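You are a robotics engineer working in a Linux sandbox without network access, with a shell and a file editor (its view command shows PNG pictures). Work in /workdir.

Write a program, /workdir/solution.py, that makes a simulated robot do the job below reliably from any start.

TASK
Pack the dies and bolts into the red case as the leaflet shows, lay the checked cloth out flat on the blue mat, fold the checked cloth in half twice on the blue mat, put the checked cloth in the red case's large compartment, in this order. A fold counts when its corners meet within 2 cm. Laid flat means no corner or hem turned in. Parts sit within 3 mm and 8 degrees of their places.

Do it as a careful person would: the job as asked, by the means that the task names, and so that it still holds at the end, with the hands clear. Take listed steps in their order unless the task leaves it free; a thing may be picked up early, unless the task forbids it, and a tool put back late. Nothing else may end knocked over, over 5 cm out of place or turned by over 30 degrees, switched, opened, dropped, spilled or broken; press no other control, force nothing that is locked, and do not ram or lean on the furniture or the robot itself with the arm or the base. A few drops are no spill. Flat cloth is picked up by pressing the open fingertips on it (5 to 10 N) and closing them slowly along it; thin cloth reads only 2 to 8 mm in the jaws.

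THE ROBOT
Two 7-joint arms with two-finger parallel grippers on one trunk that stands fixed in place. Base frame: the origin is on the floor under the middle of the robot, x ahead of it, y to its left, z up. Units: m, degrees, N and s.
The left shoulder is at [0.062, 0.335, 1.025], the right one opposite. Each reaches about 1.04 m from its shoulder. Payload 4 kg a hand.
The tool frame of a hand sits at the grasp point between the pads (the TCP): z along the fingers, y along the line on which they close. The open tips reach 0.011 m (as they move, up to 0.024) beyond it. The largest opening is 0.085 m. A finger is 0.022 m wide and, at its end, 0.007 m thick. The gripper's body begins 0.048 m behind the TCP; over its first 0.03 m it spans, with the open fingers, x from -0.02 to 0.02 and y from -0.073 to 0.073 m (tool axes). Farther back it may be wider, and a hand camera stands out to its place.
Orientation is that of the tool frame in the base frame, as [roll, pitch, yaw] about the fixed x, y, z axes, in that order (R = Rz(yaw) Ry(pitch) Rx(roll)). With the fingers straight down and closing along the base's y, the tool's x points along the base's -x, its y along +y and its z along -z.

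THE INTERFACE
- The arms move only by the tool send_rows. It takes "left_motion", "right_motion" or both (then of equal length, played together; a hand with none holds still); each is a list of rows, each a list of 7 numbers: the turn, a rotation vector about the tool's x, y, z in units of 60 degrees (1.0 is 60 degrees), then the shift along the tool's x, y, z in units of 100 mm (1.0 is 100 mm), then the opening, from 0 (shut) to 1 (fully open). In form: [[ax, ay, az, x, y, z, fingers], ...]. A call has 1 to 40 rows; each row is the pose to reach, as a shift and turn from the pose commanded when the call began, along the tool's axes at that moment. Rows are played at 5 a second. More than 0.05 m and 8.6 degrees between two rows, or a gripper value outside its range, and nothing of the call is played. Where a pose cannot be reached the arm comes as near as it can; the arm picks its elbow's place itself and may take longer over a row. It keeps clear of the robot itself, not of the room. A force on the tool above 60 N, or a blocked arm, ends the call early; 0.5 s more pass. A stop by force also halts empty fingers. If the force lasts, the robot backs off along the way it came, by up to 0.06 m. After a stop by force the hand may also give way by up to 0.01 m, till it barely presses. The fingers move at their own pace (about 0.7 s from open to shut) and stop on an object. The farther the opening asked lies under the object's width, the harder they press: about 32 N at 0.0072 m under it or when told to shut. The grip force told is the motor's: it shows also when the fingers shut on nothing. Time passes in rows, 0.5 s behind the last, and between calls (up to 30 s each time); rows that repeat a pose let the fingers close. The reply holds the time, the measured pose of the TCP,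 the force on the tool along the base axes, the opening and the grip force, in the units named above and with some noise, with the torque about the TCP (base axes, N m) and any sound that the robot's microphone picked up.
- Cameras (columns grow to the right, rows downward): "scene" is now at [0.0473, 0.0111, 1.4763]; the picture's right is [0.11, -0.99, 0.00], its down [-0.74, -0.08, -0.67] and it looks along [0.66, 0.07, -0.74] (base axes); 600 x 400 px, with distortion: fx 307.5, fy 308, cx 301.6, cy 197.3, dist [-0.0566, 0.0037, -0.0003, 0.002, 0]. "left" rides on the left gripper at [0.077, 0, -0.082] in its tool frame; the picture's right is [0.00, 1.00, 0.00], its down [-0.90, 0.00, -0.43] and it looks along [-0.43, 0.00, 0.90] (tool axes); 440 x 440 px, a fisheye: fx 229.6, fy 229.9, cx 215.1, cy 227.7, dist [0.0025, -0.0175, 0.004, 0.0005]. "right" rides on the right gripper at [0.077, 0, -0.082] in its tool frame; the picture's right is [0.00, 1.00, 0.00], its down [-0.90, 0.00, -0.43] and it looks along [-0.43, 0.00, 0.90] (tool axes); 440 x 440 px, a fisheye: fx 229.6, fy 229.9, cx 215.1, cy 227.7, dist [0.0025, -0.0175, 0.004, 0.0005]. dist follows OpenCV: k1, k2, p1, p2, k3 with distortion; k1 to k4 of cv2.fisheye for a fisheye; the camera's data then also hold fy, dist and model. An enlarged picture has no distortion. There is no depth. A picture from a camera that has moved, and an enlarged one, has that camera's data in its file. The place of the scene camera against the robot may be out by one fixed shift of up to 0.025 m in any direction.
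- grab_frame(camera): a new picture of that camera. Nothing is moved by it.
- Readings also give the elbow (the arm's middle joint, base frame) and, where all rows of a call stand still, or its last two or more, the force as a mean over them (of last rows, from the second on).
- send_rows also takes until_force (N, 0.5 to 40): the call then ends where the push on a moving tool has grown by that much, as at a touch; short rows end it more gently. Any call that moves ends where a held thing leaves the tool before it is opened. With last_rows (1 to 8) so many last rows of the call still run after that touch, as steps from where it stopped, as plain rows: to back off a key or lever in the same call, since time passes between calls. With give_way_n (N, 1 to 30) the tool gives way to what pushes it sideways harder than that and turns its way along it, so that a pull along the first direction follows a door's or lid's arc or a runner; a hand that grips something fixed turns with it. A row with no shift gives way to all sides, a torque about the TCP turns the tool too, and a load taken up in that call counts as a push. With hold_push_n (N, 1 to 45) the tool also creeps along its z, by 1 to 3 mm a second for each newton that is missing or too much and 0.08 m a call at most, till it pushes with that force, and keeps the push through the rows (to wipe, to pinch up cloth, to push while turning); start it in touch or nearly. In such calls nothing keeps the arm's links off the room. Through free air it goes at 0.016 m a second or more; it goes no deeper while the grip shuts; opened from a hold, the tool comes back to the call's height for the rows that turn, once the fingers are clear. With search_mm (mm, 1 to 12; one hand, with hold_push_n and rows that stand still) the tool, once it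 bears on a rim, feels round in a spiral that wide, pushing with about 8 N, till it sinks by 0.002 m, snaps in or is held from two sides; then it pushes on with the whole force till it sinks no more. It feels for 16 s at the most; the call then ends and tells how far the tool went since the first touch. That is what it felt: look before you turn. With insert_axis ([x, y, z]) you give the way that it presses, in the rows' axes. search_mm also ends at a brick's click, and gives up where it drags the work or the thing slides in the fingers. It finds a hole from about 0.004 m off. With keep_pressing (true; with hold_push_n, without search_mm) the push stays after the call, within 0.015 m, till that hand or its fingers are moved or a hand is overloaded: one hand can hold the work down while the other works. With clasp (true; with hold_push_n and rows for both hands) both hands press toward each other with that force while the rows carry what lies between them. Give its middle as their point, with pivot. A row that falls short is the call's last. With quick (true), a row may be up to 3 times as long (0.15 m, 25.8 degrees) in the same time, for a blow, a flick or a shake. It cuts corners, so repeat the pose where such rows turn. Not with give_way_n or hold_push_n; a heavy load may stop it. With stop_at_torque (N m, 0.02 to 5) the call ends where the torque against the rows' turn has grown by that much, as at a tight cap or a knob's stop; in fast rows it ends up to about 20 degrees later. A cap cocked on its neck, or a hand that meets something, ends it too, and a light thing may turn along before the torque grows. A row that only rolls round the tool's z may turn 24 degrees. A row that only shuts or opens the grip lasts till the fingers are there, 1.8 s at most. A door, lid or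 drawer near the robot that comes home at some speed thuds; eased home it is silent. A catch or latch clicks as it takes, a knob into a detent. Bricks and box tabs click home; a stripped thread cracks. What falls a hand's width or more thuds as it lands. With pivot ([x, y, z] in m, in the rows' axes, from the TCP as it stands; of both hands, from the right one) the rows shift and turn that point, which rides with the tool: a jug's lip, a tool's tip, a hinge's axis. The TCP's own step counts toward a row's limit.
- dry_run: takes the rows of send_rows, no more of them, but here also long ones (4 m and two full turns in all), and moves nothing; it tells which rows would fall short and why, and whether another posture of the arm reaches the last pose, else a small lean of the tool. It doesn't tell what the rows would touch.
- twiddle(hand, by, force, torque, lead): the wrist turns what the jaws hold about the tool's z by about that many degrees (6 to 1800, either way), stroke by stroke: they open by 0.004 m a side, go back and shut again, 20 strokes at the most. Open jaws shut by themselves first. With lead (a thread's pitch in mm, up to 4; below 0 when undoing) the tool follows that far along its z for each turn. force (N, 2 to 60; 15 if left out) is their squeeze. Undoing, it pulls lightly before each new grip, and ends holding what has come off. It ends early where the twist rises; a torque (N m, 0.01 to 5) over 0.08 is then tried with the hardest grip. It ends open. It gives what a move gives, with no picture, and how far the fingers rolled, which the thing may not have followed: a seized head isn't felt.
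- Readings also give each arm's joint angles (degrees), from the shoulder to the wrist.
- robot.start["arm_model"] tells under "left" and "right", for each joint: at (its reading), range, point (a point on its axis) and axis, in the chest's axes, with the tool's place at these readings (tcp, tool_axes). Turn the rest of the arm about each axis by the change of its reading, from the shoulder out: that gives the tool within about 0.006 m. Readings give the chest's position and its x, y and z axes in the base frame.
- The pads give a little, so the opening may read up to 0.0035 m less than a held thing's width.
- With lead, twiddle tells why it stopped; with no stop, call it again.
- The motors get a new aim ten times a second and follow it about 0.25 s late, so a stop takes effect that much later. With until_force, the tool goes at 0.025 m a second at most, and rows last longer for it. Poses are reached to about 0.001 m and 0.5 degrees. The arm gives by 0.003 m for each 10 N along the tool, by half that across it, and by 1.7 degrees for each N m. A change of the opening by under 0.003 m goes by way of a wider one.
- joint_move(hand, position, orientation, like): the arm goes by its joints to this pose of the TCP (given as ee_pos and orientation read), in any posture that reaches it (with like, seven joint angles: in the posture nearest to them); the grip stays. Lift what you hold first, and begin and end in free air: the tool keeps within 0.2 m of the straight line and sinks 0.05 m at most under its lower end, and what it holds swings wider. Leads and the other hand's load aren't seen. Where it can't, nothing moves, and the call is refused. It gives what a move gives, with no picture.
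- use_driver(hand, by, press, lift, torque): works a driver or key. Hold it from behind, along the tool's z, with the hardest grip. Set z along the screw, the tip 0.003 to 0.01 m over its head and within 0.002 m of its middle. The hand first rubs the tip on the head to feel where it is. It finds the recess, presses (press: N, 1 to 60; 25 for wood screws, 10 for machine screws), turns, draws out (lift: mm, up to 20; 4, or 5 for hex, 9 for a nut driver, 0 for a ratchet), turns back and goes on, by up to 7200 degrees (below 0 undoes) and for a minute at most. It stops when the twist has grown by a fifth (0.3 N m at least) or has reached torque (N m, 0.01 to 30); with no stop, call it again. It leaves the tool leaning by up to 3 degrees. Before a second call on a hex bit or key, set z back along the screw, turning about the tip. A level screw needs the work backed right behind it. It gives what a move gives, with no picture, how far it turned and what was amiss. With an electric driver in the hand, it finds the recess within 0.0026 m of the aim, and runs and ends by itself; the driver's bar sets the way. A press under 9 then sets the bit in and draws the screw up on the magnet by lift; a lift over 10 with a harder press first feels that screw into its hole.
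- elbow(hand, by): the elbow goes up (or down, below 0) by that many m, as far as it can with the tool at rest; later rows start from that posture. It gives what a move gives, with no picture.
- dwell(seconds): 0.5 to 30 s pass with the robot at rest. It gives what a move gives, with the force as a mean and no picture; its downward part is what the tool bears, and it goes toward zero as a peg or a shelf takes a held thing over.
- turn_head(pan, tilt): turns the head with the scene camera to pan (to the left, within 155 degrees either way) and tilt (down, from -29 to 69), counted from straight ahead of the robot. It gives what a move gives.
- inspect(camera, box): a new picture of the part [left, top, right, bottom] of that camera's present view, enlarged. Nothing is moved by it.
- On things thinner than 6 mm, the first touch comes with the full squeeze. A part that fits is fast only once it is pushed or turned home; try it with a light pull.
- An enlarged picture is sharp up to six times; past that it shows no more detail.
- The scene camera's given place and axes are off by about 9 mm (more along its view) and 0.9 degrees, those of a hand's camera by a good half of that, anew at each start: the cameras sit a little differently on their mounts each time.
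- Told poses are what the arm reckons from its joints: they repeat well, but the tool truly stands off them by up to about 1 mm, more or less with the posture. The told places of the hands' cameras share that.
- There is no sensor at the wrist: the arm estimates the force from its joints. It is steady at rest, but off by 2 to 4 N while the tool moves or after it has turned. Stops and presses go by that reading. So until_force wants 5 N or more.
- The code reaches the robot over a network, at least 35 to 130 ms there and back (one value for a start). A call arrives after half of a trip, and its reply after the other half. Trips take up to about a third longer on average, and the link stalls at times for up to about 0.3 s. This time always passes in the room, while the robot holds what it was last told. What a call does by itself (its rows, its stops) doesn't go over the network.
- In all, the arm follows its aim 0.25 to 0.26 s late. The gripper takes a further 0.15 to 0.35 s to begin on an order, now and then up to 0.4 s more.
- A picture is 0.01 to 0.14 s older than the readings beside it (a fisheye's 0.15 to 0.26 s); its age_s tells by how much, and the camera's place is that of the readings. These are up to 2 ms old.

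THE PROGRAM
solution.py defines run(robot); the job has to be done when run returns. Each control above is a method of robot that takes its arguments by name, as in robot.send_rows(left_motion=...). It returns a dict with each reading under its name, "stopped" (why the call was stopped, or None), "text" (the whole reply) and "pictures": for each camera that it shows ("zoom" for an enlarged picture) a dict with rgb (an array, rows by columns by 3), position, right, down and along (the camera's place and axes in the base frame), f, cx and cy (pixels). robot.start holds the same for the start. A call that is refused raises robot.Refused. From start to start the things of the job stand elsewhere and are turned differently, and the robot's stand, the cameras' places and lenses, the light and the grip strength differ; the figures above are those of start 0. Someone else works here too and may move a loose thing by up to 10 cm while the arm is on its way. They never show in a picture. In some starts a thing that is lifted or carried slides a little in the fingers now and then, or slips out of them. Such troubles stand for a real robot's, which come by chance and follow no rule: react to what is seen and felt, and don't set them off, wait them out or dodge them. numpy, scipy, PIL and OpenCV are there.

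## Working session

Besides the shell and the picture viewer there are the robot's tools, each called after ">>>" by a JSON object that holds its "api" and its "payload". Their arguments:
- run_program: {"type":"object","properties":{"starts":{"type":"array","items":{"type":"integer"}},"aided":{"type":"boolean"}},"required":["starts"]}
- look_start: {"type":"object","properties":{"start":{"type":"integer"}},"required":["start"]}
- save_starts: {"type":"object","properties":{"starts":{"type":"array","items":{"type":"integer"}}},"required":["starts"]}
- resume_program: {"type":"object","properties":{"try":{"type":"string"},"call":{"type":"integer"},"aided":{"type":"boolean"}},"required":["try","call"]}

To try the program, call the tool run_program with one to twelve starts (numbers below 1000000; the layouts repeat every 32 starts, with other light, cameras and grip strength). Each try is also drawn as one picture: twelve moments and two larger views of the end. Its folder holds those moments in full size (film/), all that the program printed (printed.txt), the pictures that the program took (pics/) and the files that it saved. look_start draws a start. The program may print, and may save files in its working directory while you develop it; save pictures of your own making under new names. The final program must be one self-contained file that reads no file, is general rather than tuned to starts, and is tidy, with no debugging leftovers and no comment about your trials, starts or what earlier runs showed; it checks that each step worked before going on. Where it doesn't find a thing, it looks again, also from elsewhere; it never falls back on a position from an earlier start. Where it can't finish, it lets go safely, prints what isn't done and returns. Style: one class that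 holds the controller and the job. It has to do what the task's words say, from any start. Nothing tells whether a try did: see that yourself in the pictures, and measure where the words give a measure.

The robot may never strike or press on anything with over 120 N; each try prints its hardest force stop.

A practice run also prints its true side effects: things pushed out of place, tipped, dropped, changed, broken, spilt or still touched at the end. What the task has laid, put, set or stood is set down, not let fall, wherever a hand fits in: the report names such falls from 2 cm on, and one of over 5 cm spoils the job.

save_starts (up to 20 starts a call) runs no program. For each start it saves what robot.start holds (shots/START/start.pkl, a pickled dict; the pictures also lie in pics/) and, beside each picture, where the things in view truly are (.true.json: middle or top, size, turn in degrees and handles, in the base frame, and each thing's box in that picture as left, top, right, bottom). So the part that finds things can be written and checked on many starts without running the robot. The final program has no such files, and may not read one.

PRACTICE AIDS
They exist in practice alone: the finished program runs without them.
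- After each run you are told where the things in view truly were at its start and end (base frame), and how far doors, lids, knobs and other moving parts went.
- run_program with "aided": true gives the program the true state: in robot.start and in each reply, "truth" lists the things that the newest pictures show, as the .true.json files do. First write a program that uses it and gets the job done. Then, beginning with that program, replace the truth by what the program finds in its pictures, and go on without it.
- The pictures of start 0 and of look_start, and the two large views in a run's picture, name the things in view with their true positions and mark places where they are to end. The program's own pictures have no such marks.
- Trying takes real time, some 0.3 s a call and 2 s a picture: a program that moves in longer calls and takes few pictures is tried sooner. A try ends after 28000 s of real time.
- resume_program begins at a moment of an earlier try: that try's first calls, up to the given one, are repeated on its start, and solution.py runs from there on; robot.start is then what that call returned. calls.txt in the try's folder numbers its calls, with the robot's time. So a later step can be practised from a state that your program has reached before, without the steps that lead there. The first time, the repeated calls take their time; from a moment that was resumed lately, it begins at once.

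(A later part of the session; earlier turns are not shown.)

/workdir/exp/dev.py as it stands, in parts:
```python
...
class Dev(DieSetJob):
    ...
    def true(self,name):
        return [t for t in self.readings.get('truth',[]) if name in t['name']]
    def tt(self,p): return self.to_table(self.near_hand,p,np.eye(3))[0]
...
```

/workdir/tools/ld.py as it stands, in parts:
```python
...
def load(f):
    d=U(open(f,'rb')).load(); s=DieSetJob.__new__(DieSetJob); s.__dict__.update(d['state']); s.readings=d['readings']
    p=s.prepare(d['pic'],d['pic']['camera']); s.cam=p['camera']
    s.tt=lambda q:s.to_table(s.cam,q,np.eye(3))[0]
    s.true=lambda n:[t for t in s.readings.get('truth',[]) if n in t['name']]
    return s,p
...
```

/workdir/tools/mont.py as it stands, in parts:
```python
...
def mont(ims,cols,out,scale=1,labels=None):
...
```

```bash
cd /workdir && cat src/40_cloth.py
```

```text
    # ------------------------------------------------------------------ seeing the cloth

    def look_at_cloth(self):
        """Looks down on the mat and makes out the cloth on it; None if it is not there."""
        hand, other, middle = self.near_hand, self.far_hand, np.zeros(2)
        square_on = -self.outward(hand, middle)
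        self.travel({hand: self.viewpoint(hand, middle, 0.17, 0.36, square_on),
                     other: self.rest[other]})
        return self.cloth_in(self.enlarge(hand, at_height(level_grid(middle, MAT_HALF, 0.01), 0)))

    def red_lines(self, rgb):
        """How much thin red lines stand out in a map's colours."""
        red = cv2.GaussianBlur(np.nan_to_num(np.maximum(redness(rgb), 0)), (0, 0), 0.8)
        return cv2.morphologyEx(red, cv2.MORPH_TOPHAT, disc(5))

    def cloth_in(self, picture):
        ground = level_grid((0, 0), MAP_HALF, MAP_STEP)
        rgb = self.colours(picture, at_height(ground, 0.004))
        blue = cv2.GaussianBlur(blueness(rgb), (0, 0), 0.8)
        if (blue <= 0.1).sum() < 2000:
            return None
        level = 0.35 * np.median(blue[blue > 0.19]) + 0.65 * np.median(blue[blue <= 0.1])
        mask = cv2.morphologyEx((blue < level).astype(np.uint8), cv2.MORPH_OPEN, disc(1))
        mask = ndimage.binary_fill_holes(largest_patch(mask)).astype(np.uint8)
        contour = cv2.findContours(mask, cv2.RETR_EXTERNAL, cv2.CHAIN_APPROX_NONE)[0][0][:, 0]
        outline = ground[contour[:, 1], contour[:, 0]]
        area = cv2.contourArea(outline.astype(np.float32), oriented=True)
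        outline = ndimage.gaussian_filter1d(outline[::1 if area > 0 else -1], 1.2, 0, mode="wrap")
        depth = ndimage.distance_transform_edt(np.pad(mask, 1), MAP_STEP)[1:-1, 1:-1]
        cloth = Cloth(depth.astype(np.float32), self.red_lines(rgb), outline, abs(area), [])
        return cloth._replace(tips=self.tips_of(cloth))

    def tips_of(self, cloth):
        """The places where the outline turns sharply."""
        outline = cloth.outline
        ahead = bearing(np.roll(outline, -14, axis=0) - outline)
        turn = wrap(ahead - bearing(outline - np.roll(outline, 14, axis=0)))
        tips = []
        peaks = (turn > 30) & (turn >= ndimage.maximum_filter1d(turn, 29, mode="wrap"))
        for index in np.flatnonzero(peaks):
            near = np.roll(outline, -index, axis=0)
            if any(length(tip.point - near[0]) < 0.01 for tip in tips):
                continue
            first, last = bearing(near[22] - near[4]), bearing(near[-22] - near[-4])
            angle = (last - first) % 360
            tip = Tip(near[0], first + angle / 2, angle, False)
            tips.append(tip._replace(corner=self.is_corner(cloth, tip)))
        return tips

    def four_corners(self, cloth):
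        """The points of the outline that reach farthest into its bounding rectangle's corners."""
        angle = cv2.minAreaRect(cloth.outline.astype(np.float32))[2]
        diagonals = direction(wrap(angle, 90) + np.array([45, 135, 225, 315]))
        return cloth.outline[np.argmax(diagonals @ cloth.outline.T, axis=1)]

    def flaw(self, cloth):
        """How far the outline falls short of the whole cloth's square, at its worst."""
        corners = self.four_corners(cloth)
        sides = np.roll(corners, -1, axis=0) - corners
        inside = ((cloth.outline[:, None] - corners) * turned(unit(sides), 90)).sum(-1).min(1)
        return max(inside.max(), CLOTH_SIDE - length(sides).min(),
                   CLOTH_SIDE - cloth.area / CLOTH_SIDE)

    # ------------------------------------------------------------------ holding the cloth

    def cheapest(self, hand, poses, costs, count=40):
        """The cheapest usable ones of rows of poses, with their costs."""
        found = []
        for batch in np.array_split(np.argsort(costs), len(costs) // 150 + 1):
            found.extend(batch[self.usable(hand, poses[batch])])
            if len(found) >= count:
                break
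        found = np.array(found[:3 * count], int)
        return poses[found], costs[found]

    def pinch_choices(self, hand, spots, headings, costs, gap=PINCH_GAP):
        """Poses for a pinch, given a spot and a cost for each of some headings.

        The fingers always lean a little: their edges take the cloth along, flat ends slide."""
        index, pitches = combinations(range(len(headings)), np.r_[-24:-11:6, 12:66:6]).astype(int).T
        spots = np.broadcast_to(spots, (len(headings), 2))[index]
        poses = touching(at_height(spots, MAT_TOP), headings[index], pitches, 0, gap)
        wound = np.abs(wrap(headings[index] - self.outward(hand, spots)))
        return self.cheapest(hand, poses, costs[index] + 0.8 * np.abs(pitches) + 0.1 * wound)

    def tip_choices(self, hand, cloth, point, heading, gap):
        """Poses for a pinch as near to a point as leaves both fingertips on the cloth."""
        headings = heading + np.arange(-180, 180, 15.0)
        near = level_grid(point, 0.05, 0.002).reshape(-1, 2)
        ahead, aside = direction(headings)[:, None], direction(headings + 90)[:, None]
        depth = np.min([on_map(cloth.depth, near + offset) for offset in (
            aside * (gap / 2 + 0.003), -aside * (gap / 2 + 0.003), ahead * 0.008)], axis=0)
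        off = length(near - point) + 10 * np.maximum(gap / 4 - depth, 0)
        costs = 0.4 * np.abs(wrap(headings - heading, 180)) + 1000 * off.min(1)
        return self.pinch_choices(hand, near[off.argmin(1)], headings, costs, gap)

    def hold_choices(self, hand, point, heading, pitch):
        """Poses that hold the cloth at a point, the less turned from the given angles the better."""
        turns, pitches, rolls = combinations(np.arange(-120, 121, 15), np.arange(-24, 66, 12),
                                             np.arange(-48, 49, 12)).T
        poses = touching(point, heading + turns, pitches, rolls, 0)
        poses[:, Z] += 0.008 * np.abs(np.sin(np.radians(rolls)))
        costs = np.abs(turns) + 0.5 * np.abs(pitches - pitch) + 0.8 * np.abs(rolls)
        return self.cheapest(hand, poses, costs)

    def pair_up(self, choices):
        """The cheapest poses, one from each hand's choices, that keep the arms apart."""
        if not all(len(poses) for poses, _ in choices.values()):
            return None, np.inf
        if len(choices) == 1:
            return {hand: poses[0] for hand, (poses, _) in choices.items()}, 0.0
        balls = {hand: self.arm_balls(hand, self.postures(hand, poses)[0], poses)
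                 for hand, (poses, _) in choices.items()}
        cost = choices["left"][1][:, None] + choices["right"][1]
        for batch in np.array_split(np.argsort(cost, axis=None), cost.size // 300 + 1):
            left, right = np.unravel_index(batch, cost.shape)
            apart = self.arms_clearance(balls["left"][left], balls["right"][right]) > 0.012
            if apart.any():
                left, right = left[apart][0], right[apart][0]
                poses = choices["left"][0][left], choices["right"][0][right]
                return dict(zip(HANDS, poses)), cost[left, right]
        return None, np.inf

    def has_cloth(self, hand):
        return self.gap[hand] == 0 and self.width(hand) > 0.0009

    def pinch(self, poses, toward=None):
        """Presses open fingertips on the cloth and shuts them slowly; True if all have cloth.

        A fingertip on the side of the given point stays where it is, so as not to pull there."""
        hover = {hand: changed(pose, -tool_axes(pose)[:, 2] * 0.005) for hand, pose in poses.items()}
        self.travel(hover, 0.09)
        ways = {}
        for hand, pose in hover.items():
            closing = direction(pose[HEADING] + 90)
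            share = 0 if toward is None else closing @ unit(toward - fingertips(pose)[:2])
            gaps = pose[GAP] * np.array([1, 1, 1, 1, 1, 0.8, 0.6, 0.4, 0.2, 0, 0])
            ways[hand] = [changed(pose, at_height(closing * share * (pose[GAP] - late) / 2, 0), gap=gap)
                          for late, gap in zip(gaps, gaps[1:])]
        self.move(ways, hold_push_n=8)
        self.move({hand: [changed(self.pose(hand), UP * 0.012)] * 2 for hand in poses})
        return all(self.has_cloth(hand) for hand in poses)

    def let_go(self, hands, gap=PINCH_GAP):
        poses = {hand: changed(self.pose(hand), gap=gap) for hand in hands}
        self.move({hand: [pose, pose, changed(pose, UP * 0.015), changed(pose, UP * 0.05)]
                   for hand, pose in poses.items()})

    def plan_carry(self, poses, stations, turn=0.0):
        """Ways on which hands take the cloth through stations (a point for each hand), and a cost."""
        ways, worst = {hand: [] for hand in poses}, 0.0
        for station in stations:
            chosen, cost = self.pair_up({
                hand: self.hold_choices(hand, point, pose[HEADING] + turn, min(pose[PITCH], 24))
                for (hand, pose), point in zip(poses.items(), station)})
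            if chosen is None:
                return None, np.inf
            worst = max(worst, cost)
            for hand, pose in chosen.items():
                ways[hand].append(pose)
        return ways, worst

    def carry(self, poses, stations, turn=0.0, step=0.03):
        """Takes the cloth, pinched in the given poses, through stations; True if it stays held."""
        ways, _ = self.plan_carry(poses, stations, turn)
        if ways is None:
            raise RuntimeError("the arms cannot carry the cloth that way")
        if self.go(ways, step=step) and any(self.has_cloth(hand) for hand in poses):
            self.move({hand: way[-1:] for hand, way in ways.items()}, step)
        return all(self.has_cloth(hand) for hand in poses)

    def abreast(self, middles, across, span):
        """Stations for both hands on either side of the middles, the left one toward `across`."""
        half = at_height(direction(across) * span / 2, 0)
        return [(middle + half, middle - half) for middle in middles]

    def trailing(self, end, heading, hang, drag):
        """Points through which a hanging cloth is laid down, drawn straight on the way."""
        profile = [(hang + drag, hang + 0.045), (hang + drag - 0.02, hang - 0.005),
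                   (drag + 0.01, 0.025), (0, 0.006)]
        return [at_height(end - back * direction(heading), z) for back, z in profile]

    def strain(self, stations):
        """A cost for how far out, and how far across each other, stations take the arms."""
        shoulders = np.array([self.shoulder(hand)[:2] for hand in HANDS])
        points = np.array(stations)[..., :2]
        crossed = np.abs(wrap(bearing(points[:, 0] - points[:, 1]) - bearing(shoulders[0] - shoulders[1])))
        out = np.maximum(length(points - shoulders).max(0) - 0.7, 0)
        if crossed.max() > 110 or out.max() > 0.26:
            return np.inf
        return 1000 * (out ** 2).sum() + 2 * max(crossed.max() - 45, 0)

    # ------------------------------------------------------------------ spreading the cloth

    def trail_out(self, spot):
        """Lifts the cloth by one spot and trails it out across the mat: a corner comes last."""
        hand = min(HANDS, key=lambda h: length(self.shoulder(h)[:2] - spot / 2))
        headings = self.outward(hand, spot) + np.arange(-90, 91, 15.0)
        poses, _ = self.pair_up({hand: self.pinch_choices(hand, spot, headings, 0 * headings, 0.04)})
        if poses is None:
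            raise RuntimeError("the cloth is out of reach")
        if self.pinch(poses):
            heading = 180 + 45 * np.sign(self.shoulder(hand)[Y])
            points = self.trailing(0.13 * direction(heading), heading, 0.28, 0.06)
            self.carry(poses, [[point] for point in (at_height(0.8 * spot, 0.25), *points)],
                       wrap(self.outward(hand, np.zeros(2)) - poses[hand][HEADING]), 0.035)
        self.let_go([hand])

    def hem_ends(self, cloth, tip):
        """The far ends of the two nearly straight stretches of outline that meet at a tip."""
        start = np.argmin(length(cloth.outline - tip.point))
        for sense in (1, -1):
            run = np.roll(cloth.outline, -start, axis=0)[::sense][4:230]
            bend = np.abs(wrap(bearing(run[10:] - run[:-10]) - bearing(run[10:] - tip.point)))
            yield run[np.argmax(np.append(bend, 99) > 30)]

    def pairs_to_lift(self, cloth):
        """Pairs of points to lift the cloth by, with the odds that they lie on one hem."""
        pairs = []
        for first, second in itertools.combinations(cloth.tips, 2):
            chord = second.point - first.point
            slants = wrap(np.array([first.inward - bearing(chord), bearing(-chord) - second.inward]))
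            askew = min(np.abs(wrap(slants - side)).max() for side in (45, -45))
            odds = (0.1, 0.3, 1.0)[first.corner + second.corner] * np.interp(askew, (15, 45), (1, 0.5))
            odds *= np.interp(length(chord), (0.07, 0.1, 0.25, 0.275, 0.3), (0, 0.8, 1, 1, 0.05))
            pairs.append((odds, np.array([first.point, second.point])))
        for tip in cloth.tips:
            for end in self.hem_ends(cloth, tip) if tip.corner else ():
                odds = np.interp(length(end - tip.point), (0.09, 0.12, 0.2), (0, 0.45, 0.7))
                pairs.append((odds, np.array([tip.point, end])))
        for points in self.lifted_by[-1:]:
            pairs = [(odds * (0.3 if odds < 0.8 and length(pair[:, None] - points).min(1).max() < 0.06
                              else 1), pair) for odds, pair in pairs]
        return sorted((pair for pair in pairs if pair[0] > 0.12), key=lambda pair: -pair[0])

    def plan_spread(self, cloth, points, gap):
        """How to lift the cloth by two points, the left hand's first, and which way to lay it.

        It is laid toward the side that the held hem faces, or that hem would end turned over."""
        chord = bearing(points[0] - points[1])
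        facing = np.sign((points.mean(0) - cloth.outline.mean(0)) @ direction(chord + 90))
        options = []
        for across in (0, 90, 180):
            heading = across + 90 * facing
            end = 0.12 * direction(heading) - (0.025 * (across != 90), 0)
            middles = self.trailing(end, heading, 0.235, 0.06)
            cost = self.strain(self.abreast(middles, across, 0.22)) + 0.3 * abs(wrap(across - chord))
            options.append((cost + self.strain([points]), across, middles))
        cost, across, middles = min(options, key=lambda option: option[0])
        if np.isinf(cost):
            return cost, None, across, middles
        poses, awkward = self.pair_up({
            hand: self.tip_choices(hand, cloth, point, heading, gap)
            for hand, point, heading in zip(HANDS, points, (chord + 180, chord))})
        return cost + awkward, poses, across, middles

    def span(self):
        return length(fingertips(self.pose("left")) - fingertips(self.pose("right")))

    def draw_taut(self, across):
        """Moves the hands apart till the cloth pulls, or as far as one hem could reach."""
        outward = at_height(direction(across), 0) * max(CLOTH_SIDE - self.span(), 0.002) / 2
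        self.move({hand: [changed(self.pose(hand), sign * outward)]
                   for hand, sign in zip(HANDS, (1, -1))}, 0.004, until_force=5)

    def spread_once(self, cloth, gap):
        """Lifts the cloth in both hands and lays it down again; False if a pinch missed."""
        plans = [(odds, *self.plan_spread(cloth, points, gap))
                 for odds, pair in self.pairs_to_lift(cloth)[:5] for points in (pair, pair[::-1])]
        plans = [plan for plan in plans if np.isfinite(plan[1])]
        if not plans:
            self.trail_out(self.spot_by_edge(cloth))
            return True
        odds, cost, poses, across, middles = max(plans, key=lambda plan: plan[0] - plan[1] / 600)
        self.note("PAIR", odds, cost, across, [fingertips(p)[:2] for p in poses.values()], [p[3:5] for p in poses.values()])
        caught = self.pinch(poses, np.mean([fingertips(pose)[:2] for pose in poses.values()], axis=0))
        if caught:
            left, right = (fingertips(self.pose(hand)) for hand in HANDS)
            turn = wrap(across - bearing(left - right))
            lift = [at_height((left + right) / 4, 0.2), at_height(middles[0] / 2, 0.29)]
            span = min(self.span() - 0.005, 0.22)
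            if self.carry(poses, self.abreast(lift, across, span), turn, 0.035):
                self.draw_taut(across)
            self.note("SPAN", self.span(), [self.width(h) for h in HANDS])
            stations = self.abreast(middles, across, self.span() - 0.008)
            self.carry(poses, stations, turn)
            self.lifted_by.append(np.array(stations[-1])[:, :2])
        self.let_go(HANDS)
        return caught

    def spot_by_edge(self, cloth):
        """Some spot of the cloth, near its outline, that has room for both fingertips."""
        ground = level_grid((0, 0), MAP_HALF, MAP_STEP)
        spots = ground[np.abs(cloth.depth - min(0.026, cloth.depth.max())) < 0.002]
        return spots[self.chance.integers(len(spots))]

    def spread_cloth(self):
        """Lays the cloth out flat on the mat and returns it as seen."""
        gap = PINCH_GAP
        for attempt in range(self.SPREADS):
            cloth = self.look_at_cloth()
            if cloth is None or cloth.area < 0.014:
                self.trail_out(self.find_heap())
            elif self.flaw(cloth) < 0.014:
                return cloth
            else:
                gap = PINCH_GAP if self.spread_once(cloth, gap) else min(gap + 0.005, 0.045)
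        raise RuntimeError("the cloth does not come to lie flat")

    # ------------------------------------------------------------------ folding and stowing

    def fold(self, creases, middle, headings, gap):
        """Pinches the cloth at both ends of a crease, lifts it so that its halves hang side by
        side, and lays it down around a given middle.  Picks the handiest crease and heading."""
        plans = []
        for points in (*creases, *(crease[::-1] for crease in creases)):
            chord, span = bearing(points[0] - points[1]), length(points[0] - points[1]) - 0.003
            for heading, side in itertools.product(headings, (90, -90)):
                turn = wrap(heading + side - chord)
                middles = self.trailing(middle + 0.05 * direction(heading), heading, 0.12, 0.05)
                stations = self.abreast(middles, heading + side, span)
                if abs(turn) < 120 and np.isfinite(self.strain([at_height(points, 0), *stations])):
                    poses, awkward = self.pair_up({
                        hand: self.pinch_choices(hand, point, inward + np.array([0, 180.0]), np.array([0, 10]), gap)
                        for hand, point, inward in zip(HANDS, points, (chord + 180, chord))})
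                    if poses:
                        cost = awkward + 0.3 * abs(turn) + self.plan_carry(poses, stations, turn)[1]
                        plans.append((cost, poses, stations, turn))
        if not plans:
            raise RuntimeError("the arms cannot reach the crease")
        cost, poses, stations, turn = min(plans, key=lambda plan: plan[0])
        self.note("FOLD", cost, turn, [fingertips(p)[:2] for p in poses.values()], [p[3:5] for p in poses.values()], stations[-1])
        held = self.pinch(poses)
        if held:
            left, right = (fingertips(pose) for pose in poses.values())
            chord, span = bearing(left - right), length(left - right) - 0.003
            for share in np.linspace(0, 1, int(abs(turn) / 25) + 2)[:-1]:
                above = at_height((left + right) / 2 * (1 - share) + np.mean(stations[0], axis=0) * share, 0.165)
                self.carry(poses, self.abreast([above], chord + share * turn, span), share * turn)
            self.peek()
            held = self.carry(poses, stations, turn, 0.025)
        self.let_go(HANDS)
        return held

    def creases_of(self, cloth):
        """The two lines that halve the cloth, the longer first, each by points near its ends."""
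        corners = self.four_corners(cloth)
        middles = (corners + np.roll(corners, -1, axis=0)) / 2
        creases = []
        for first, last in (middles[::2], middles[1::2]):
            line = first + np.linspace(-0.1, 1.1, 300)[:, None] * (last - first)
            creases.append(line[on_map(cloth.depth, line) > 0.011][[0, -1]])
        return sorted(creases, key=lambda crease: -length(crease[0] - crease[1]))
```

```bash
cd /workdir && cat exp/dev.py exp/e10.py tools/cs.py tools/ld.py tools/build.py tools/ed.py
```

```text
import time, json, pickle, traceback
np.set_printoptions(precision=4, suppress=True, linewidth=200)
class Dev(DieSetJob):
    def __init__(self, robot):
        self.n=0; self.t0=time.time(); self.log=open('log.txt','w'); self.pics=0
        super().__init__(robot)
    def note(self,*a):
        print(f"[{self.n} {self.readings['clock']:.0f}s {time.time()-self.t0:.0f}r]",*a,file=self.log,flush=True)
    def state(self):
        return {k:v for k,v in self.__dict__.items() if k not in('robot','log','readings','first_pictures','t0','pics')}
    def call(self,control,**kw):
        self.n+=1
        r=super().call(control,**kw)
        if control in('grab_frame','inspect'):
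            p=dict(next(iter(r['pictures'].values())),camera=kw['camera'])
            pickle.dump(dict(pic=p,state=self.state(),readings={k:v for k,v in self.readings.items() if k!='pictures'}),open(f'p{self.n:03d}.pkl','wb'))
            self.note(' ',control,kw)
        else:
            hs=[h for h in HANDS if h+'_motion' in kw or kw.get('hand')==h]
            self.note(' ',control,{k:(len(v) if 'motion' in k else v) for k,v in kw.items() if k not in('position','orientation','like','hand')},*[f"{h[0]}{self.pose(h).round(4)} F{r[h+'_ft_force']} w{r[h+'_gripper_width']} g{r[h+'_grasp_force']}" for h in hs],(r['stopped'] or '')[:150],{k:v for k,v in r.items() if not k.startswith(('left_','right_','chest','head')) and 'joints allow' not in k and k not in('stopped','text','clock','truth','pictures')} or '')
        return r
    def true(self,name):
        return [t for t in self.readings.get('truth',[]) if name in t['name']]
    def tt(self,p): return self.to_table(self.near_hand,p,np.eye(3))[0]
    def own(self):
        c=self.true('checked cloth')
        return np.array([self.tt(p) for p in c[0]['own_corners']]) if c else np.full((4,3),9.)
    def peek(self,box=None):
        p=self.first_pictures['scene']
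        px=self.project(p,np.array([[-.2,.25,0],[-.2,-.25,0],[.2,.25,.36],[.2,-.25,.36]]) if box is None else np.array(box))
        self.call('inspect',camera='scene',box=[int(v) for v in (*np.maximum(px.min(0),0),*np.minimum(px.max(0),(600,400)))])
    def look_at_cloth(self,*a,**k):
        c=super().look_at_cloth(*a,**k); t=self.true('checked cloth')
        self.note('CLOTH',c and round(c.area,4),self.own().round(3).tolist(),t and (t[0]['lies_open'],t[0]['top_z']))
        return c
    @classmethod
    def resume(cls,robot,run):
        import glob,re
        s=cls.__new__(cls); d=pickle.load(open(sorted(glob.glob(f'/workdir/runs/{run}/p*.pkl'))[-1],'rb'))
        s.__dict__.update(d['state']); s.robot=robot; s.n=0; s.t0=time.time(); s.log=open('log.txt','w')
        s.readings={**d['readings'],**robot.start}
        st=pickle.load(open(f"/workdir/shots/{run.split('start')[1]}/start.pkl",'rb'))
        s.first_pictures={n:s.prepare(st['pictures'][n],n) for n in s.frame}
        s.gap={h:(s.width(h) if s.readings[h+'_grasp_force']<3 else 0) for h in HANDS}
        return s
class E(Dev):
    SPREADS=8
    def is_corner(self,c,t): return bool(length(self.own()[:,:2]-t.point).min()<.010 and t.angle<125)
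    def peek(self,*a):
        super().peek(*a); self.note('HANG',[self.width(h) for h in HANDS],self.own().round(3).tolist())
    def flaw(self,c):
        f=super().flaw(c); self.note('flaw',round(f,4)); return f
    def find_heap(self): return self.tt(self.true('checked cloth')[0]['centre'])[:2]
    def clear_mat(self,T):
        P=[self.tt(t['centre']) for t in T if 'die' in t['name'] and 'case' not in t['name']]
        for i,c in enumerate(P):
            if c[1]<.205:
                h='left'; G=level_grid((-.125,.30),(.055,.06),.01).reshape(-1,2)
                d=G[np.argmax(length(G[:,None]-np.array(P)[:,:2]).min(1))]; P[i]=np.array([*d,c[2]])
                for pt in range(0,70,5):
                    g=np.array([*c+UP*.015,0,pt,0,.06]); g[0]-=.012*np.sin(np.radians(pt)); g[2]-=.012*(1-np.cos(np.radians(pt))); e=changed(g,P[i]-c)
                    if self.usable(h,np.array([g,e])).all(): break
                self.travel({h:g}); self.move({h:[changed(g,gap=0)]*2+[changed(g,UP*.06,gap=0),changed(e,UP*.06,gap=0),changed(e,gap=0),changed(e,gap=0),e,e]})
def run(robot):
    s=E(robot); T=robot.start['truth']; v=int(robot.start['pictures']['scene']['f']*10)
    try:
        s.find_workplace(); s.travel({s.near_hand:s.rest[s.near_hand]}) if s.near_hand=='right' else 0; s.clear_mat(T); s.readings['truth']=T
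        if s.near_hand=='right': s.travel({'left':s.rest['left']})
        s.trail_out(s.find_heap())
        c=s.spread_cloth(); g=(.024,.032)[v%2]; s.note('VAR',g)
        s.fold(s.creases_of(c),np.array([-.06,0]),(0,180),g); c=s.look_at_cloth()
        s.fold(s.creases_of(c)[1:],np.array([-.06,-.05]),(-90,),.04); c=s.look_at_cloth()
    except Exception: s.note(traceback.format_exc()); print('EXC')
import sys,re,glob,ast,numpy as np
for d in sorted(glob.glob(f'/workdir/runs/{sys.argv[1]}*'),key=lambda d:int(d.split('start')[1])):
    o=[]
    L=open(d+'/log.txt').read().splitlines()
    for l in L:
        n=l.split(' ')[0][1:]
        if 'hold_push' in l and 'search' not in l: o.append('w'+'/'.join('%.1f'%(1000*float(x)) for x in re.findall(r' w([\d.]+)',l)))
        elif '] CLOTH' in l:
            m=re.search(r'CLOTH (\S+) (\[\[.*\]\]) \(?([\d.]*)',l);C=np.array(ast.literal_eval(m[2]))*1000
            D=sorted((np.linalg.norm((C[i]-C[j])[:2]),np.linalg.norm(C[i]-C[j])) for i in range(4) for j in range(i))
            o.append(f'|#{n} {m[3]}'+''.join(' <%.0f,%.0f>'%x for x in D if x[0]<60 and fold))
        elif '] flaw' in l: o.append('f%.0f'%(1000*float(l.split()[-1])))
        elif '] PAIR' in l: o.append('p%.2f'%float(l.split()[4])); fold=False
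        elif '] SPAN' in l: o.append('s%.0f'%(1000*float(l.split()[4]))+('!' if re.search(r'0\.0[,\]]|0\.000',l) else ''))
        elif '] FOLD' in l: o.append('FOLD'); fold=True
        elif '] VAR' in l: o.append('V'+l.split('VAR')[1])
        elif 'Error' in l and not l.startswith(' '): o.append(l[:90])
        elif 'stopped' in l and 'as much as was asked' not in l: o.append(f'(#{n} '+l[l.index('stopped'):][15:75]+')')
        elif n=='1': fold=False
    print(d.split('/')[-1],' '.join(o),[l for l in L if l.startswith('[')][-1].split(']')[0])
import sys,pickle,glob,re; sys.path.insert(0,'/workdir/tools')
from core import *
import core
from mont import mont
np.set_printoptions(precision=4,suppress=True,linewidth=200)
class U(pickle.Unpickler):
    def find_class(s,m,n):
        try: return super().find_class(m,n)
        except Exception: return getattr(core,n)
def load(f):
    d=U(open(f,'rb')).load(); s=DieSetJob.__new__(DieSetJob); s.__dict__.update(d['state']); s.readings=d['readings']
    p=s.prepare(d['pic'],d['pic']['camera']); s.cam=p['camera']
    s.tt=lambda q:s.to_table(s.cam,q,np.eye(3))[0]
    s.true=lambda n:[t for t in s.readings.get('truth',[]) if n in t['name']]
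    return s,p
def top(s,p,c=(0,0),half=.18,step=.001,z=.003):
    return np.nan_to_num(s.colours(p,at_height(level_grid(c,half,step),z)))[::-1,::-1,::-1].clip(0,255).astype(np.uint8).copy()
def bgr(p): return p['rgb'][...,::-1].astype(np.uint8).copy()
import sys,glob
src=''.join(open(f).read() for f in sorted(glob.glob('/workdir/src/*.py')))
open('/workdir/tools/core.py','w').write(src)
for f in sys.argv[1:]: src+='\n'+open(f).read()
open('/workdir/solution.py','w').write(src)
def sub(f,a,b,new):
    f='/workdir/'+f;s=open(f).read();i=s.index(a);j=s.index(b,i+1) if b else len(s);open(f,'w').write(s[:i]+new+s[j:])
def rep(f,a,new):
    f='/workdir/'+f;s=open(f).read();assert s.count(a)==1,(s.count(a),a);open(f,'w').write(s.replace(a,new))
```

```bash
cd /workdir && python3 tools/cs.py 015; cat tools/mont.py; for s in 0 1; do tail -12 runs/015_start$s/log.txt | cut -c1-400; done
```

```text
015_start0 (#22 3 (left hand): the arm was blocked (upper arm on something o) w40.0 (#25 4 (left hand): the arm was blocked; the commanded pose is no) |#27 0.31 w2.8 |#35 0.23 f206 p0.68 w2.3/7.6 [40 122s 228r
015_start1 w41.0 [26 63s 78r
015_start3 (#23 and): the force on the tool passed its limit at 60 N (the re) w5.9 |#31 0.37 f168 p0.17 w7.3/8.4 s200 |#41 0.29 f232 p0.15 w8.4/4.5 s211 |#50 0.49 f178 p1.00 w4.5/2.0 s249 |#59 0.88 f35 p1.00 w2.0/4.5 s247 |#68 0.87 f34 p1.00 w1.7/2.0 s236 |#77 0.87 f39 p1.00 w2.0/3.1 s241 |#86 0.88 f37 p1.00 w2.0/2.0 s248 |#95 0.9 f35 p1.00 w2.0/3.1 s236 RuntimeError: the cloth does not come to lie flat [102 345s 822r
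015_start4 w6.4 |#25 0.23 f206 p0.24 w22.1/20.7 |#31 0.14 w0.0 |#37 0.12 w0.0 |#43 0.12 w0.0 |#49 0.11 w0.0 |#55 0.11 w1.6 |#62 0.23 w0.0 |#68 0.11 w0.0 RuntimeError: the cloth does not come to lie flat [72 226s 600r
015_start6 w8.1 |#29 0.29 f194 p0.44 w1.6/3.2 s267 |#38 0.39 f176 p0.93 w2.3/13.3 s170 |#47 0.64 f118 p1.00 w2.0/0.0 |#53 0.62 f113 p1.00 w2.0/3.2 s234 |#62 0.89 f37 p1.00 w4.4/2.0 s243 |#71 0.85 f42 p1.00 w2.0/4.4 s237 |#81 0.88 f42 p1.00 w3.2/1.6 s252 |#90 0.88 f40 p1.00 w2.0/4.4 s242 RuntimeError: the cloth does not come to lie flat [97 318s 844r
015_start8 (#18 12 (left hand): the arm was blocked (upper arm on something ) w2.7 |#31 0.27 f197 p0.24 w5.7/1.9 s90 |#41 0.46 f152 p0.98 w4.1/1.9 s235 |#51 0.4 f187 w1.6 |#58 0.41 f166 p0.93 w1.6/0.0 |#64 0.41 f162 p0.91 w1.9/1.9 s216 |#75 0.72 f80 p1.00 w1.6/1.9 s251 |#84 0.87 f39 p1.00 w1.6/1.6 s216 |#93 0.89 f37 p1.00 w1.9/4.3 s252 RuntimeError: the cloth does not come to lie flat [100 317s 850r
015_start11 w8.8 |#25 0.26 f200 p0.73 w1.6/2.0 s268 |#34 0.42 f174 w2.4 |#41 0.29 f190 p0.55 w2.0/1.6 s263 |#50 0.75 f75 p0.70 w4.4/4.4 s220 |#59 0.87 f46 p1.00 w3.2/4.0 s232 |#68 0.85 f50 p1.00 w1.6/4.8 s252 |#77 0.87 f47 p1.00 w5.2/2.0 s247 |#86 0.86 f48 p0.70 w2.0/5.2 s218 RuntimeError: the cloth does not come to lie flat [93 300s 801r
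015_start13 w7.3 |#26 0.24 f205 p0.84 w0.0/1.5 |#32 0.23 f205 p0.84 w1.5/5.3 s197 |#41 0.51 f211 p0.85 w1.5/3.5 s239 |#50 0.64 f123 p0.99 w1.5/2.4 s243 |#59 0.86 f41 p1.00 w3.3/1.5 s250 |#68 0.88 f37 p1.00 w1.5/2.0 s242 |#77 0.87 f50 p1.00 w4.4/1.5 s249 |#86 0.88 f38 p1.00 w2.0/1.5 s237 RuntimeError: the cloth does not come to lie flat [93 308s 755r
015_start15 w1.9 |#27 0.34 f179 p0.65 w6.5/2.4 s268 |#36 0.4 f162 p0.70 w6.5/2.4 (#39 2 (left hand): the held thing left the tool; the commanded p) |#42 0.4 f162 p0.70 w3.2/5.1 s174 |#51 0.34 f190 p0.72 w1.9/1.9 s205 |#60 0.74 f74 p0.70 w1.9/1.9 s212 |#69 0.84 f57 p1.00 w1.9/2.7 s245 |#78 0.89 f35 p0.98 w1.9/1.9 s230 |#87 0.87 f31 p1.00 w1.9/1.9 s244 RuntimeError: the cloth does not come to lie flat [94 307s 821r
015_start17 (#18 8 (left hand): the arm was blocked (upper arm on something o) w8.0 |#30 0.31 f183 p0.45 w5.9/2.1 s110 |#39 0.68 f111 p0.50 w5.3/2.1 s128 |#48 0.6 f123 p0.57 w2.8/0.0 |#54 0.59 f113 p0.67 w1.8/3.2 s124 |#63 0.53 f153 p0.51 w2.1/5.9 s141 |#72 0.6 f120 p0.65 w2.1/4.9 s140 |#81 0.56 f120 p0.88 w2.1/3.2 s143 |#90 0.64 f114 p0.63 w2.1/0.0 RuntimeError: the cloth does not come to lie flat [94 303s 754r
import sys,cv2,numpy as np
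def mont(ims,cols,out,scale=1,labels=None):
    ims=[cv2.resize(i,None,fx=scale,fy=scale,interpolation=cv2.INTER_CUBIC if scale>1 else cv2.INTER_AREA) if scale!=1 else i.copy() for i in ims]
    h=max(i.shape[0] for i in ims);w=max(i.shape[1] for i in ims)
    rows=(len(ims)+cols-1)//cols
    M=np.zeros((rows*h,cols*w,3),np.uint8)
    for k,i in enumerate(ims):
        if i.ndim==2: i=cv2.cvtColor(i,cv2.COLOR_GRAY2BGR)
        if labels: cv2.putText(i,str(labels[k]),(3,14),0,0.45,(0,255,255),1)
        M[k//cols*h:k//cols*h+i.shape[0],k%cols*w:k%cols*w+i.shape[1]]=i
    cv2.imwrite(out,M)
if __name__=='__main__':
    out,cols,scale=sys.argv[1],int(sys.argv[2]),float(sys.argv[3])
    fs=sys.argv[4:]
    mont([cv2.imread(f) for f in fs],cols,out,scale,[f.replace('/pics','')[-28:] for f in fs])
              ^^^^^^^^^^^^^^^^^^^^^^^^^^^^^^^^^^^^^^^^^^^^^^^^^^^^^^^
  File "solution.py", line 991, in call
    r=super().call(control,**kw)
  File "solution.py", line 210, in call
    reply = getattr(self.robot, control)(**arguments)
           ~~~~~~~~~~~~^^
Refused: it found no way there; nothing moved

              ^^^^^^^^^^^^^^^^^^^^^^^^^^^^^^^^^^^^^^^^^^^^^^^^^^^^^^^
  File "solution.py", line 991, in call
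    r=super().call(control,**kw)
  File "solution.py", line 210, in call
    reply = getattr(self.robot, control)(**arguments)
           ~~~~~~~~~~~~^^
Refused: it found no way there; nothing moved
```

```bash
cd /workdir && cat > tools/cv.py <<'E'
# cv.py run:idx,idx run:idx ...  top views of cloth pictures with true corners
import sys; from ld import *
ims=[];lab=[]
cols=int(sys.argv[1]); sc=float(sys.argv[2])
for a in sys.argv[3:]:
    r,_,ix=a.partition(':'); d=glob.glob(f'/workdir/runs/{r.split("_")[0]}_start{r.split("_")[1]}')[0]
    fs=[f'{d}/p{int(i):03d}.pkl' for i in ix.split(',')]
    for f in fs:
        s,p=load(f); im=top(s,p,half=.2,step=.001/sc)
        for t in s.true('checked cloth'):
            for q in t['own_corners']:
                q=s.tt(q); cv2.circle(im,(int((.2-q[1])*1000*sc),int((.2-q[0])*1000*sc)),3,(0,255,0),1)
        ims.append(im); lab.append(r+' '+f[-7:-4])
mont(ims,cols,'/workdir/view/a.png',1,lab)
E
cd tools && python3 cv.py 4 1 015_3:59,68,77,86 015_6:62,71,81,90 015_13:59,68,77,86
```

```text
(no output)
```

View /workdir/view/a.png

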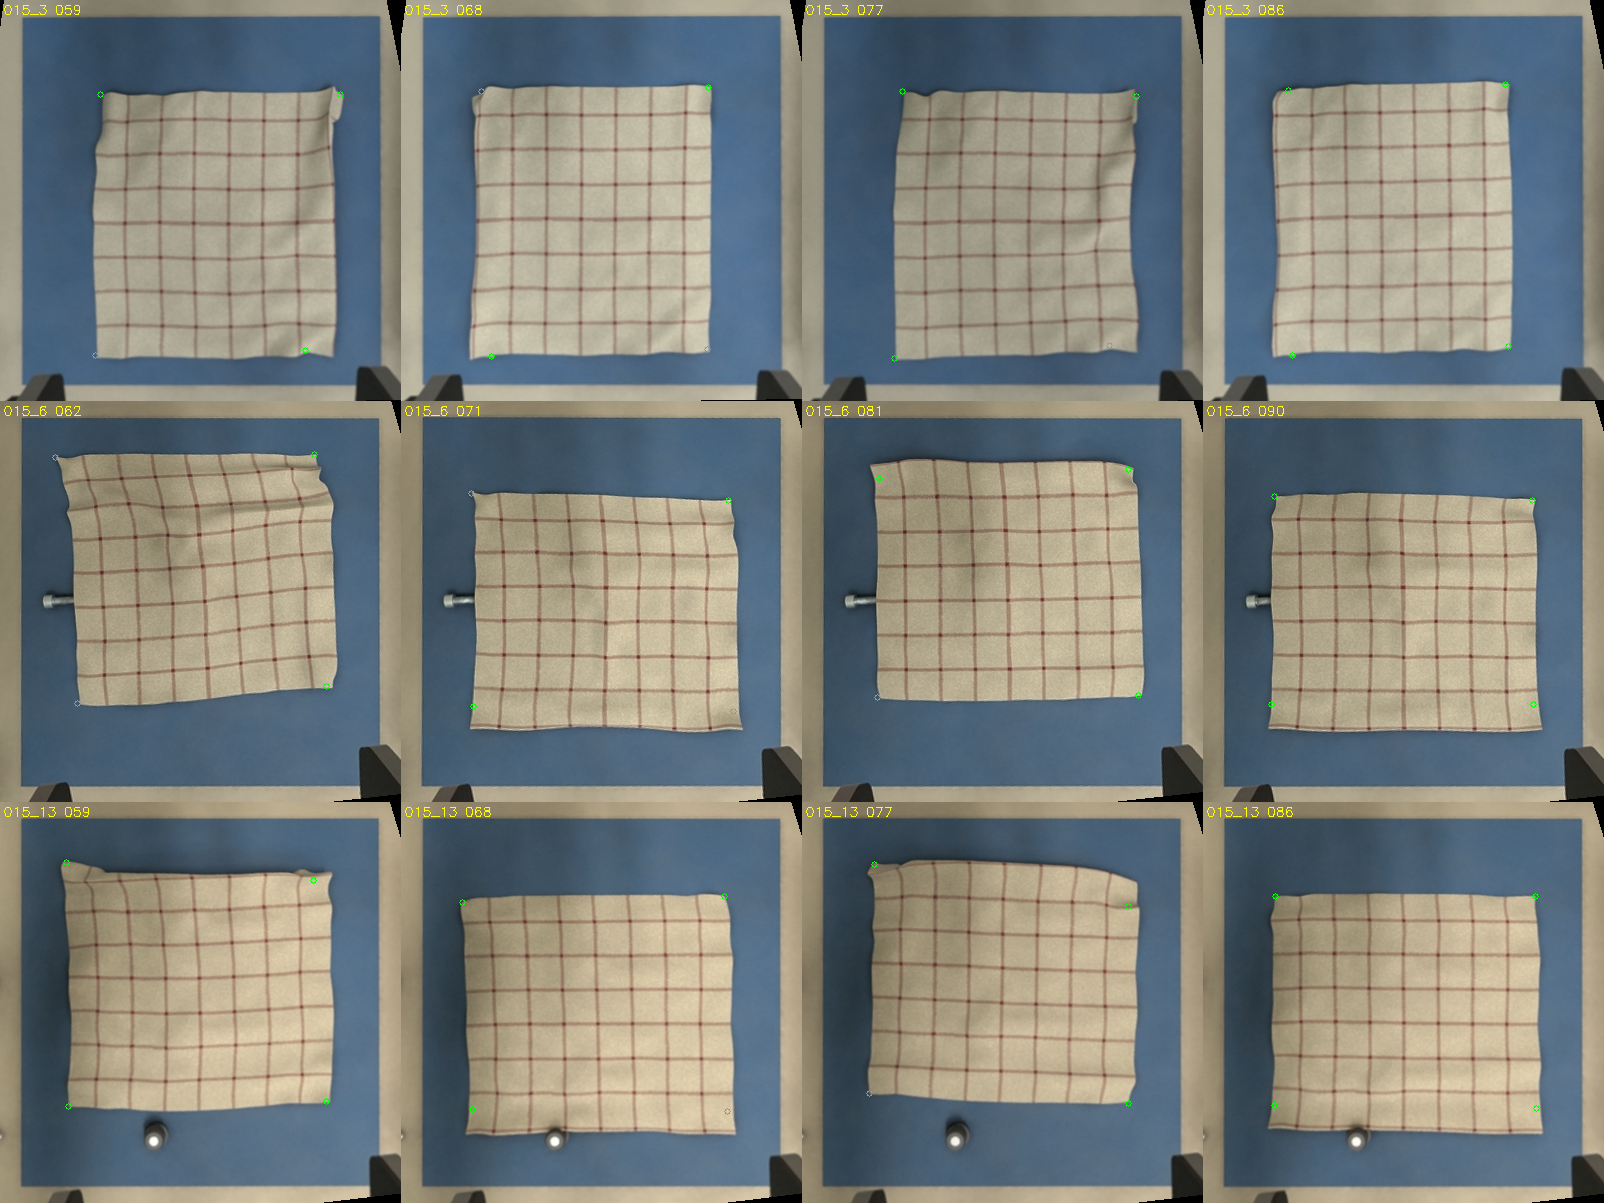

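```bash
cd /workdir && ls runs/011_start7 runs/012_start7 | head -50; grep -n "CLOTH" runs/011_start7/log.txt runs/012_start7/log.txt | cut -c1-220; cat exp/eb.py; cat exp/e9.py; sed -n 60,72p runs/015_start13/log.txt | cut -c1-330; head -5 runs/015_start13/calls.txt; sed -n 66,70p runs/015_start13/calls.txt
```

```text
runs/011_start7:
calls.txt
film
film.png
log.txt
p005.pkl
p009.pkl
p014.pkl
p018.pkl
pics
printed.txt
solution.py

runs/012_start7:
calls.txt
film
film.png
log.txt
p005.pkl
p009.pkl
p013.pkl
p020.pkl
p027.pkl
p032.pkl
pics
printed.txt
solution.py
runs/011_start7/log.txt:10:[9 219s 77r] CLOTH (0.0647, [(array([-0.151, -0.113]), 93, True), (array([ 0.109, -0.116]), 99, True), (array([0.106, 0.135]), 96, True), (array([-0.131,  0.142]), 94, True)]) [[-0.128, 0.143, 
runs/011_start7/log.txt:21:[18 243s 172r] CLOTH (0.0313, [(array([-0.123, -0.13 ]), 71, False), (array([-0.038, -0.137]), 144, True), (array([ 0.013, -0.127]), 96, True), (array([0.005, 0.124]), 94, True), (array([-0.121
runs/012_start7/log.txt:11:[9 240s 46r] CLOTH (0.0351, [(array([-0.094, -0.132]), 93, True), (array([ 0.03 , -0.138]), 85, False), (array([0.035, 0.127]), 87, False), (array([-0.07 ,  0.131]), 143, True), (array([-0.105,
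runs/012_start7/log.txt:38:[32 299s 256r] CLOTH (0.0285, [(array([-0.087, -0.1  ]), 125, True), (array([-0.063, -0.119]), 111, True), (array([ 0.008, -0.103]), 153, False), (array([ 0.044, -0.087]), 93, False), (array([0
class E(Dev):
    def is_corner(self,p,t): return bool(length(self.own()[:,:2]-t.point).min()<.014)
    def at(self,hand,p,heading,gap=0.,pitch=None):
        for pt in ([pitch] if pitch is not None else range(0,66,3)):
            q=self.touching(np.array(p,float),heading,float(pt),gap)
            if self.usable(hand,q)[0]: return q[0]
        self.note('unusable',hand,p,heading,pitch); return q[0]
    def two(self,x,z,span,heading=0,pitch=None,y=0):
        return {h:self.at(h,(x,y+sg*span/2,z),-sg*heading,0.,pitch) for h,sg in zip(HANDS,(1,-1))}
    def thru(self,*st,**o): return self.move({h:[q[h] for q in st] for h in st[0]},**o)
    def close_up(self,hand):
        self.enlarge(hand,self.pose(hand)[:3]+tool_axes(self.pose(hand))[:,2]*.02+.04*combinations((-1,1),(-1,1),(-.5,.5)))
    def pinch2(self,poses,anchor,n=7,lift=.02):
        self.travel({h: changed(p, UP * 0.004) for h, p in poses.items()}, 0.07)
        sh=(1,1,1,.75,.5,.25,0,0)
        self.move({h:[changed(self.pose(h),at_height(direction(anchor[h])*(1-k2)*p[GAP]/2,0),gap=k*p[GAP]) for k,k2 in zip(sh,(1,)+sh)] for h,p in poses.items()},hold_push_n=n)
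        self.move({h: [changed(self.pose(h), UP * lift)]*2 for h in poses}, step=0.01)
        return all(self.has_cloth(h) for h in poses)
def run(robot):
    s=E.resume(robot,FROM)
    try: go(s)
    except Exception: s.note(traceback.format_exc()); print('EXC')
FROM='013_start7'
def go(s):
    d=pickle.load(open('/workdir/runs/013_start7/p008.pkl','rb')); c=s.cloth_in(s.prepare(d['pic'],'left')); o=c.outline
    x=(o[:,0].min()+o[:,0].max())/2; y=o[abs(o[:,0]-x)<.01,1].min(); s.note('OWN',x,y)
    h='right'; g=.04
    s.travel({'left':s.rest['left']})
    P=s.at(h,(x,y+.028-g/2,.004),0,g,10); P[ROLL]=4
    s.pinch2({h:P},{h:90},lift=.008)
    s.close_up(h); s.note('OWN',s.width(h),s.own().round(3).tolist())
    s.move({h:[s.at(h,p,0,0,10) for p in((-.068,-.14,.025),(-.068,-.19,.05),(-.068,-.28,.05))]},step=.025)
    s.peek([[-.2,-.1,0],[-.2,-.42,0],[.1,-.1,.05],[.1,-.42,.05]])
    s.move({h:[s.at(h,p,0,0,10) for p in((-.068,-.35,.035),(-.068,-.368,.012))]},step=.025)
    p=s.pose(h); s.move({h:[changed(p,(0,.002,0),gap=.016)]*3+[changed(p,(0,.002,.04),gap=.016)]},step=.015)
    s.travel({h:s.viewpoint(h,np.array([-.068,-.305]),.1,.25)})
    s.enlarge(h,at_height(level_grid((-.068,-.305),.1,.05),0)); s.note('OWN',s.own().round(3).tolist(),s.true('checked cloth')[0]['top_z'])
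[49 160s 376r]   send_rows {'left_motion': 16, 'right_motion': 16} l[-0.0576 -0.0064  0.2654  6.606  11.1    -0.3     0.085 ] F[1.6, -0.9, 0.2] w0.0851 g0.1 r[-0.2456 -0.5067  0.2006 -0.2108  0.1    -0.1     0.085 ] F[-0.3, 1.6, 0.5] w0.0847 g0.0  
[50 160s 377r]   inspect {'camera': 'left', 'box': [106, 57, 332, 285]}
[50 160s 377r] CLOTH 0.0464 [[-0.15, -0.112, 0.017], [-0.022, -0.176, 0.006], [0.088, 0.043, 0.005], [-0.146, 0.12, 0.005]] (0.64, 0.771)
[50 160s 377r] flaw 0.1228
[50 160s 378r] PAIR 0.9884574953353795 120.6133732425699 90 [array([0.0612, 0.041 ]), array([-0.0393, -0.1555])] [array([393.8008,  12.    ]), array([63.8008, 12.    ])]
[51 165s 383r]   send_rows {'left_motion': 14, 'right_motion': 14} l[ 0.0645  0.0436  0.0316 33.906  11.9     0.1     0.03  ] F[0.6, -0.3, 0.0] w0.0299 g0.1 r[-0.0383 -0.1508  0.0317 63.8892 12.1     0.1     0.03  ] F[-0.1, 1.3, 0.8] w0.0297 g0.1  
[52 168s 391r]   send_rows {'left_motion': 10, 'right_motion': 10, 'hold_push_n': 8} l[ 0.0704  0.0369  0.0302 33.706  12.1    -0.3     0.    ] F[-3.0, -2.5, 9.6] w0.0015 g42.7 r[-0.0364 -0.1499  0.0295 63.7892 12.3     0.      0.    ] F[-1.1, 1.1, 6.7] w0.0024 g5.0  
[53 169s 395r]   send_rows {'left_motion': 2, 'right_motion': 2} l[ 0.0703  0.0383  0.0345 33.706  12.1     0.      0.    ] F[-0.5, -0.9, -0.4] w0.0015 g44.2 r[-0.0376 -0.151   0.036  63.6892 12.      0.3     0.    ] F[-0.4, 1.2, 0.4] w0.0015 g43.6  
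[54 172s 405r]   send_rows {'left_motion': 10, 'right_motion': 10} l[-0.086   0.1111  0.3158 62.806  12.2     0.2     0.    ] F[0.1, -0.7, -0.7] w0.0015 g43.8 r[-0.0886 -0.101   0.3152 92.9892 11.7     0.      0.    ] F[-0.2, 1.3, 0.9] w0.0015 g43.8  
[55 174s 411r]   send_rows {'left_motion': 7, 'right_motion': 7, 'until_force': 5} l[-0.0855  0.1254  0.3159 62.706  12.1     0.      0.    ] F[-0.1, -2.0, -0.4] w0.0015 g43.7 r[-0.0895 -0.1167  0.3151 93.0892 11.8     0.      0.    ] F[0.6, 2.6, 0.1] w0.0015 g44.0 stopped in row 7 (right hand): the force on the tool changed by 
[55 174s 411r] SPAN 0.24276307925797286 [0.0015, 0.0015]
[56 179s 426r]   send_rows {'left_motion': 18, 'right_motion': 18} l[  0.118    0.1254   0.0322  63.106   12.1    -11.9      0.    ] F[-0.4, -0.8, 0.9] w0.0015 g44.0 r[  0.1166  -0.1188   0.0337  92.9892  23.9    -12.2      0.    ] F[-0.6, 1.2, -0.6] w0.0015 g44.0  
[57 180s 430r]   send_rows {'left_motion': 4, 'right_motion': 4} l[  0.1173   0.1261   0.081   63.106   12.1    -11.8      0.03  ] F[-0.4, -1.9, 0.2] w0.0297 g0.0 r[  0.1164  -0.1184   0.0836  92.9892  23.9    -12.2      0.03  ] F[-0.2, 0.4, -0.4] w0.0297 g0.1  
1 7.0 s joint_move
2 15.6 s joint_move
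3 19.6 s send_rows
4 19.7 s grab_frame
5 24.6 s send_rows
66 216.9 s send_rows
67 220.8 s send_rows
68 220.9 s inspect
69 226.7 s send_rows
70 231.1 s send_rows
```

```bash
cd /workdir/tools && python3 cv.py 4 1 011_7:9,18 012_7:9 013_7:8 015_11:50,59,68 015_8:75,84 015_15:60,69,78
```

```text
(no output)
```

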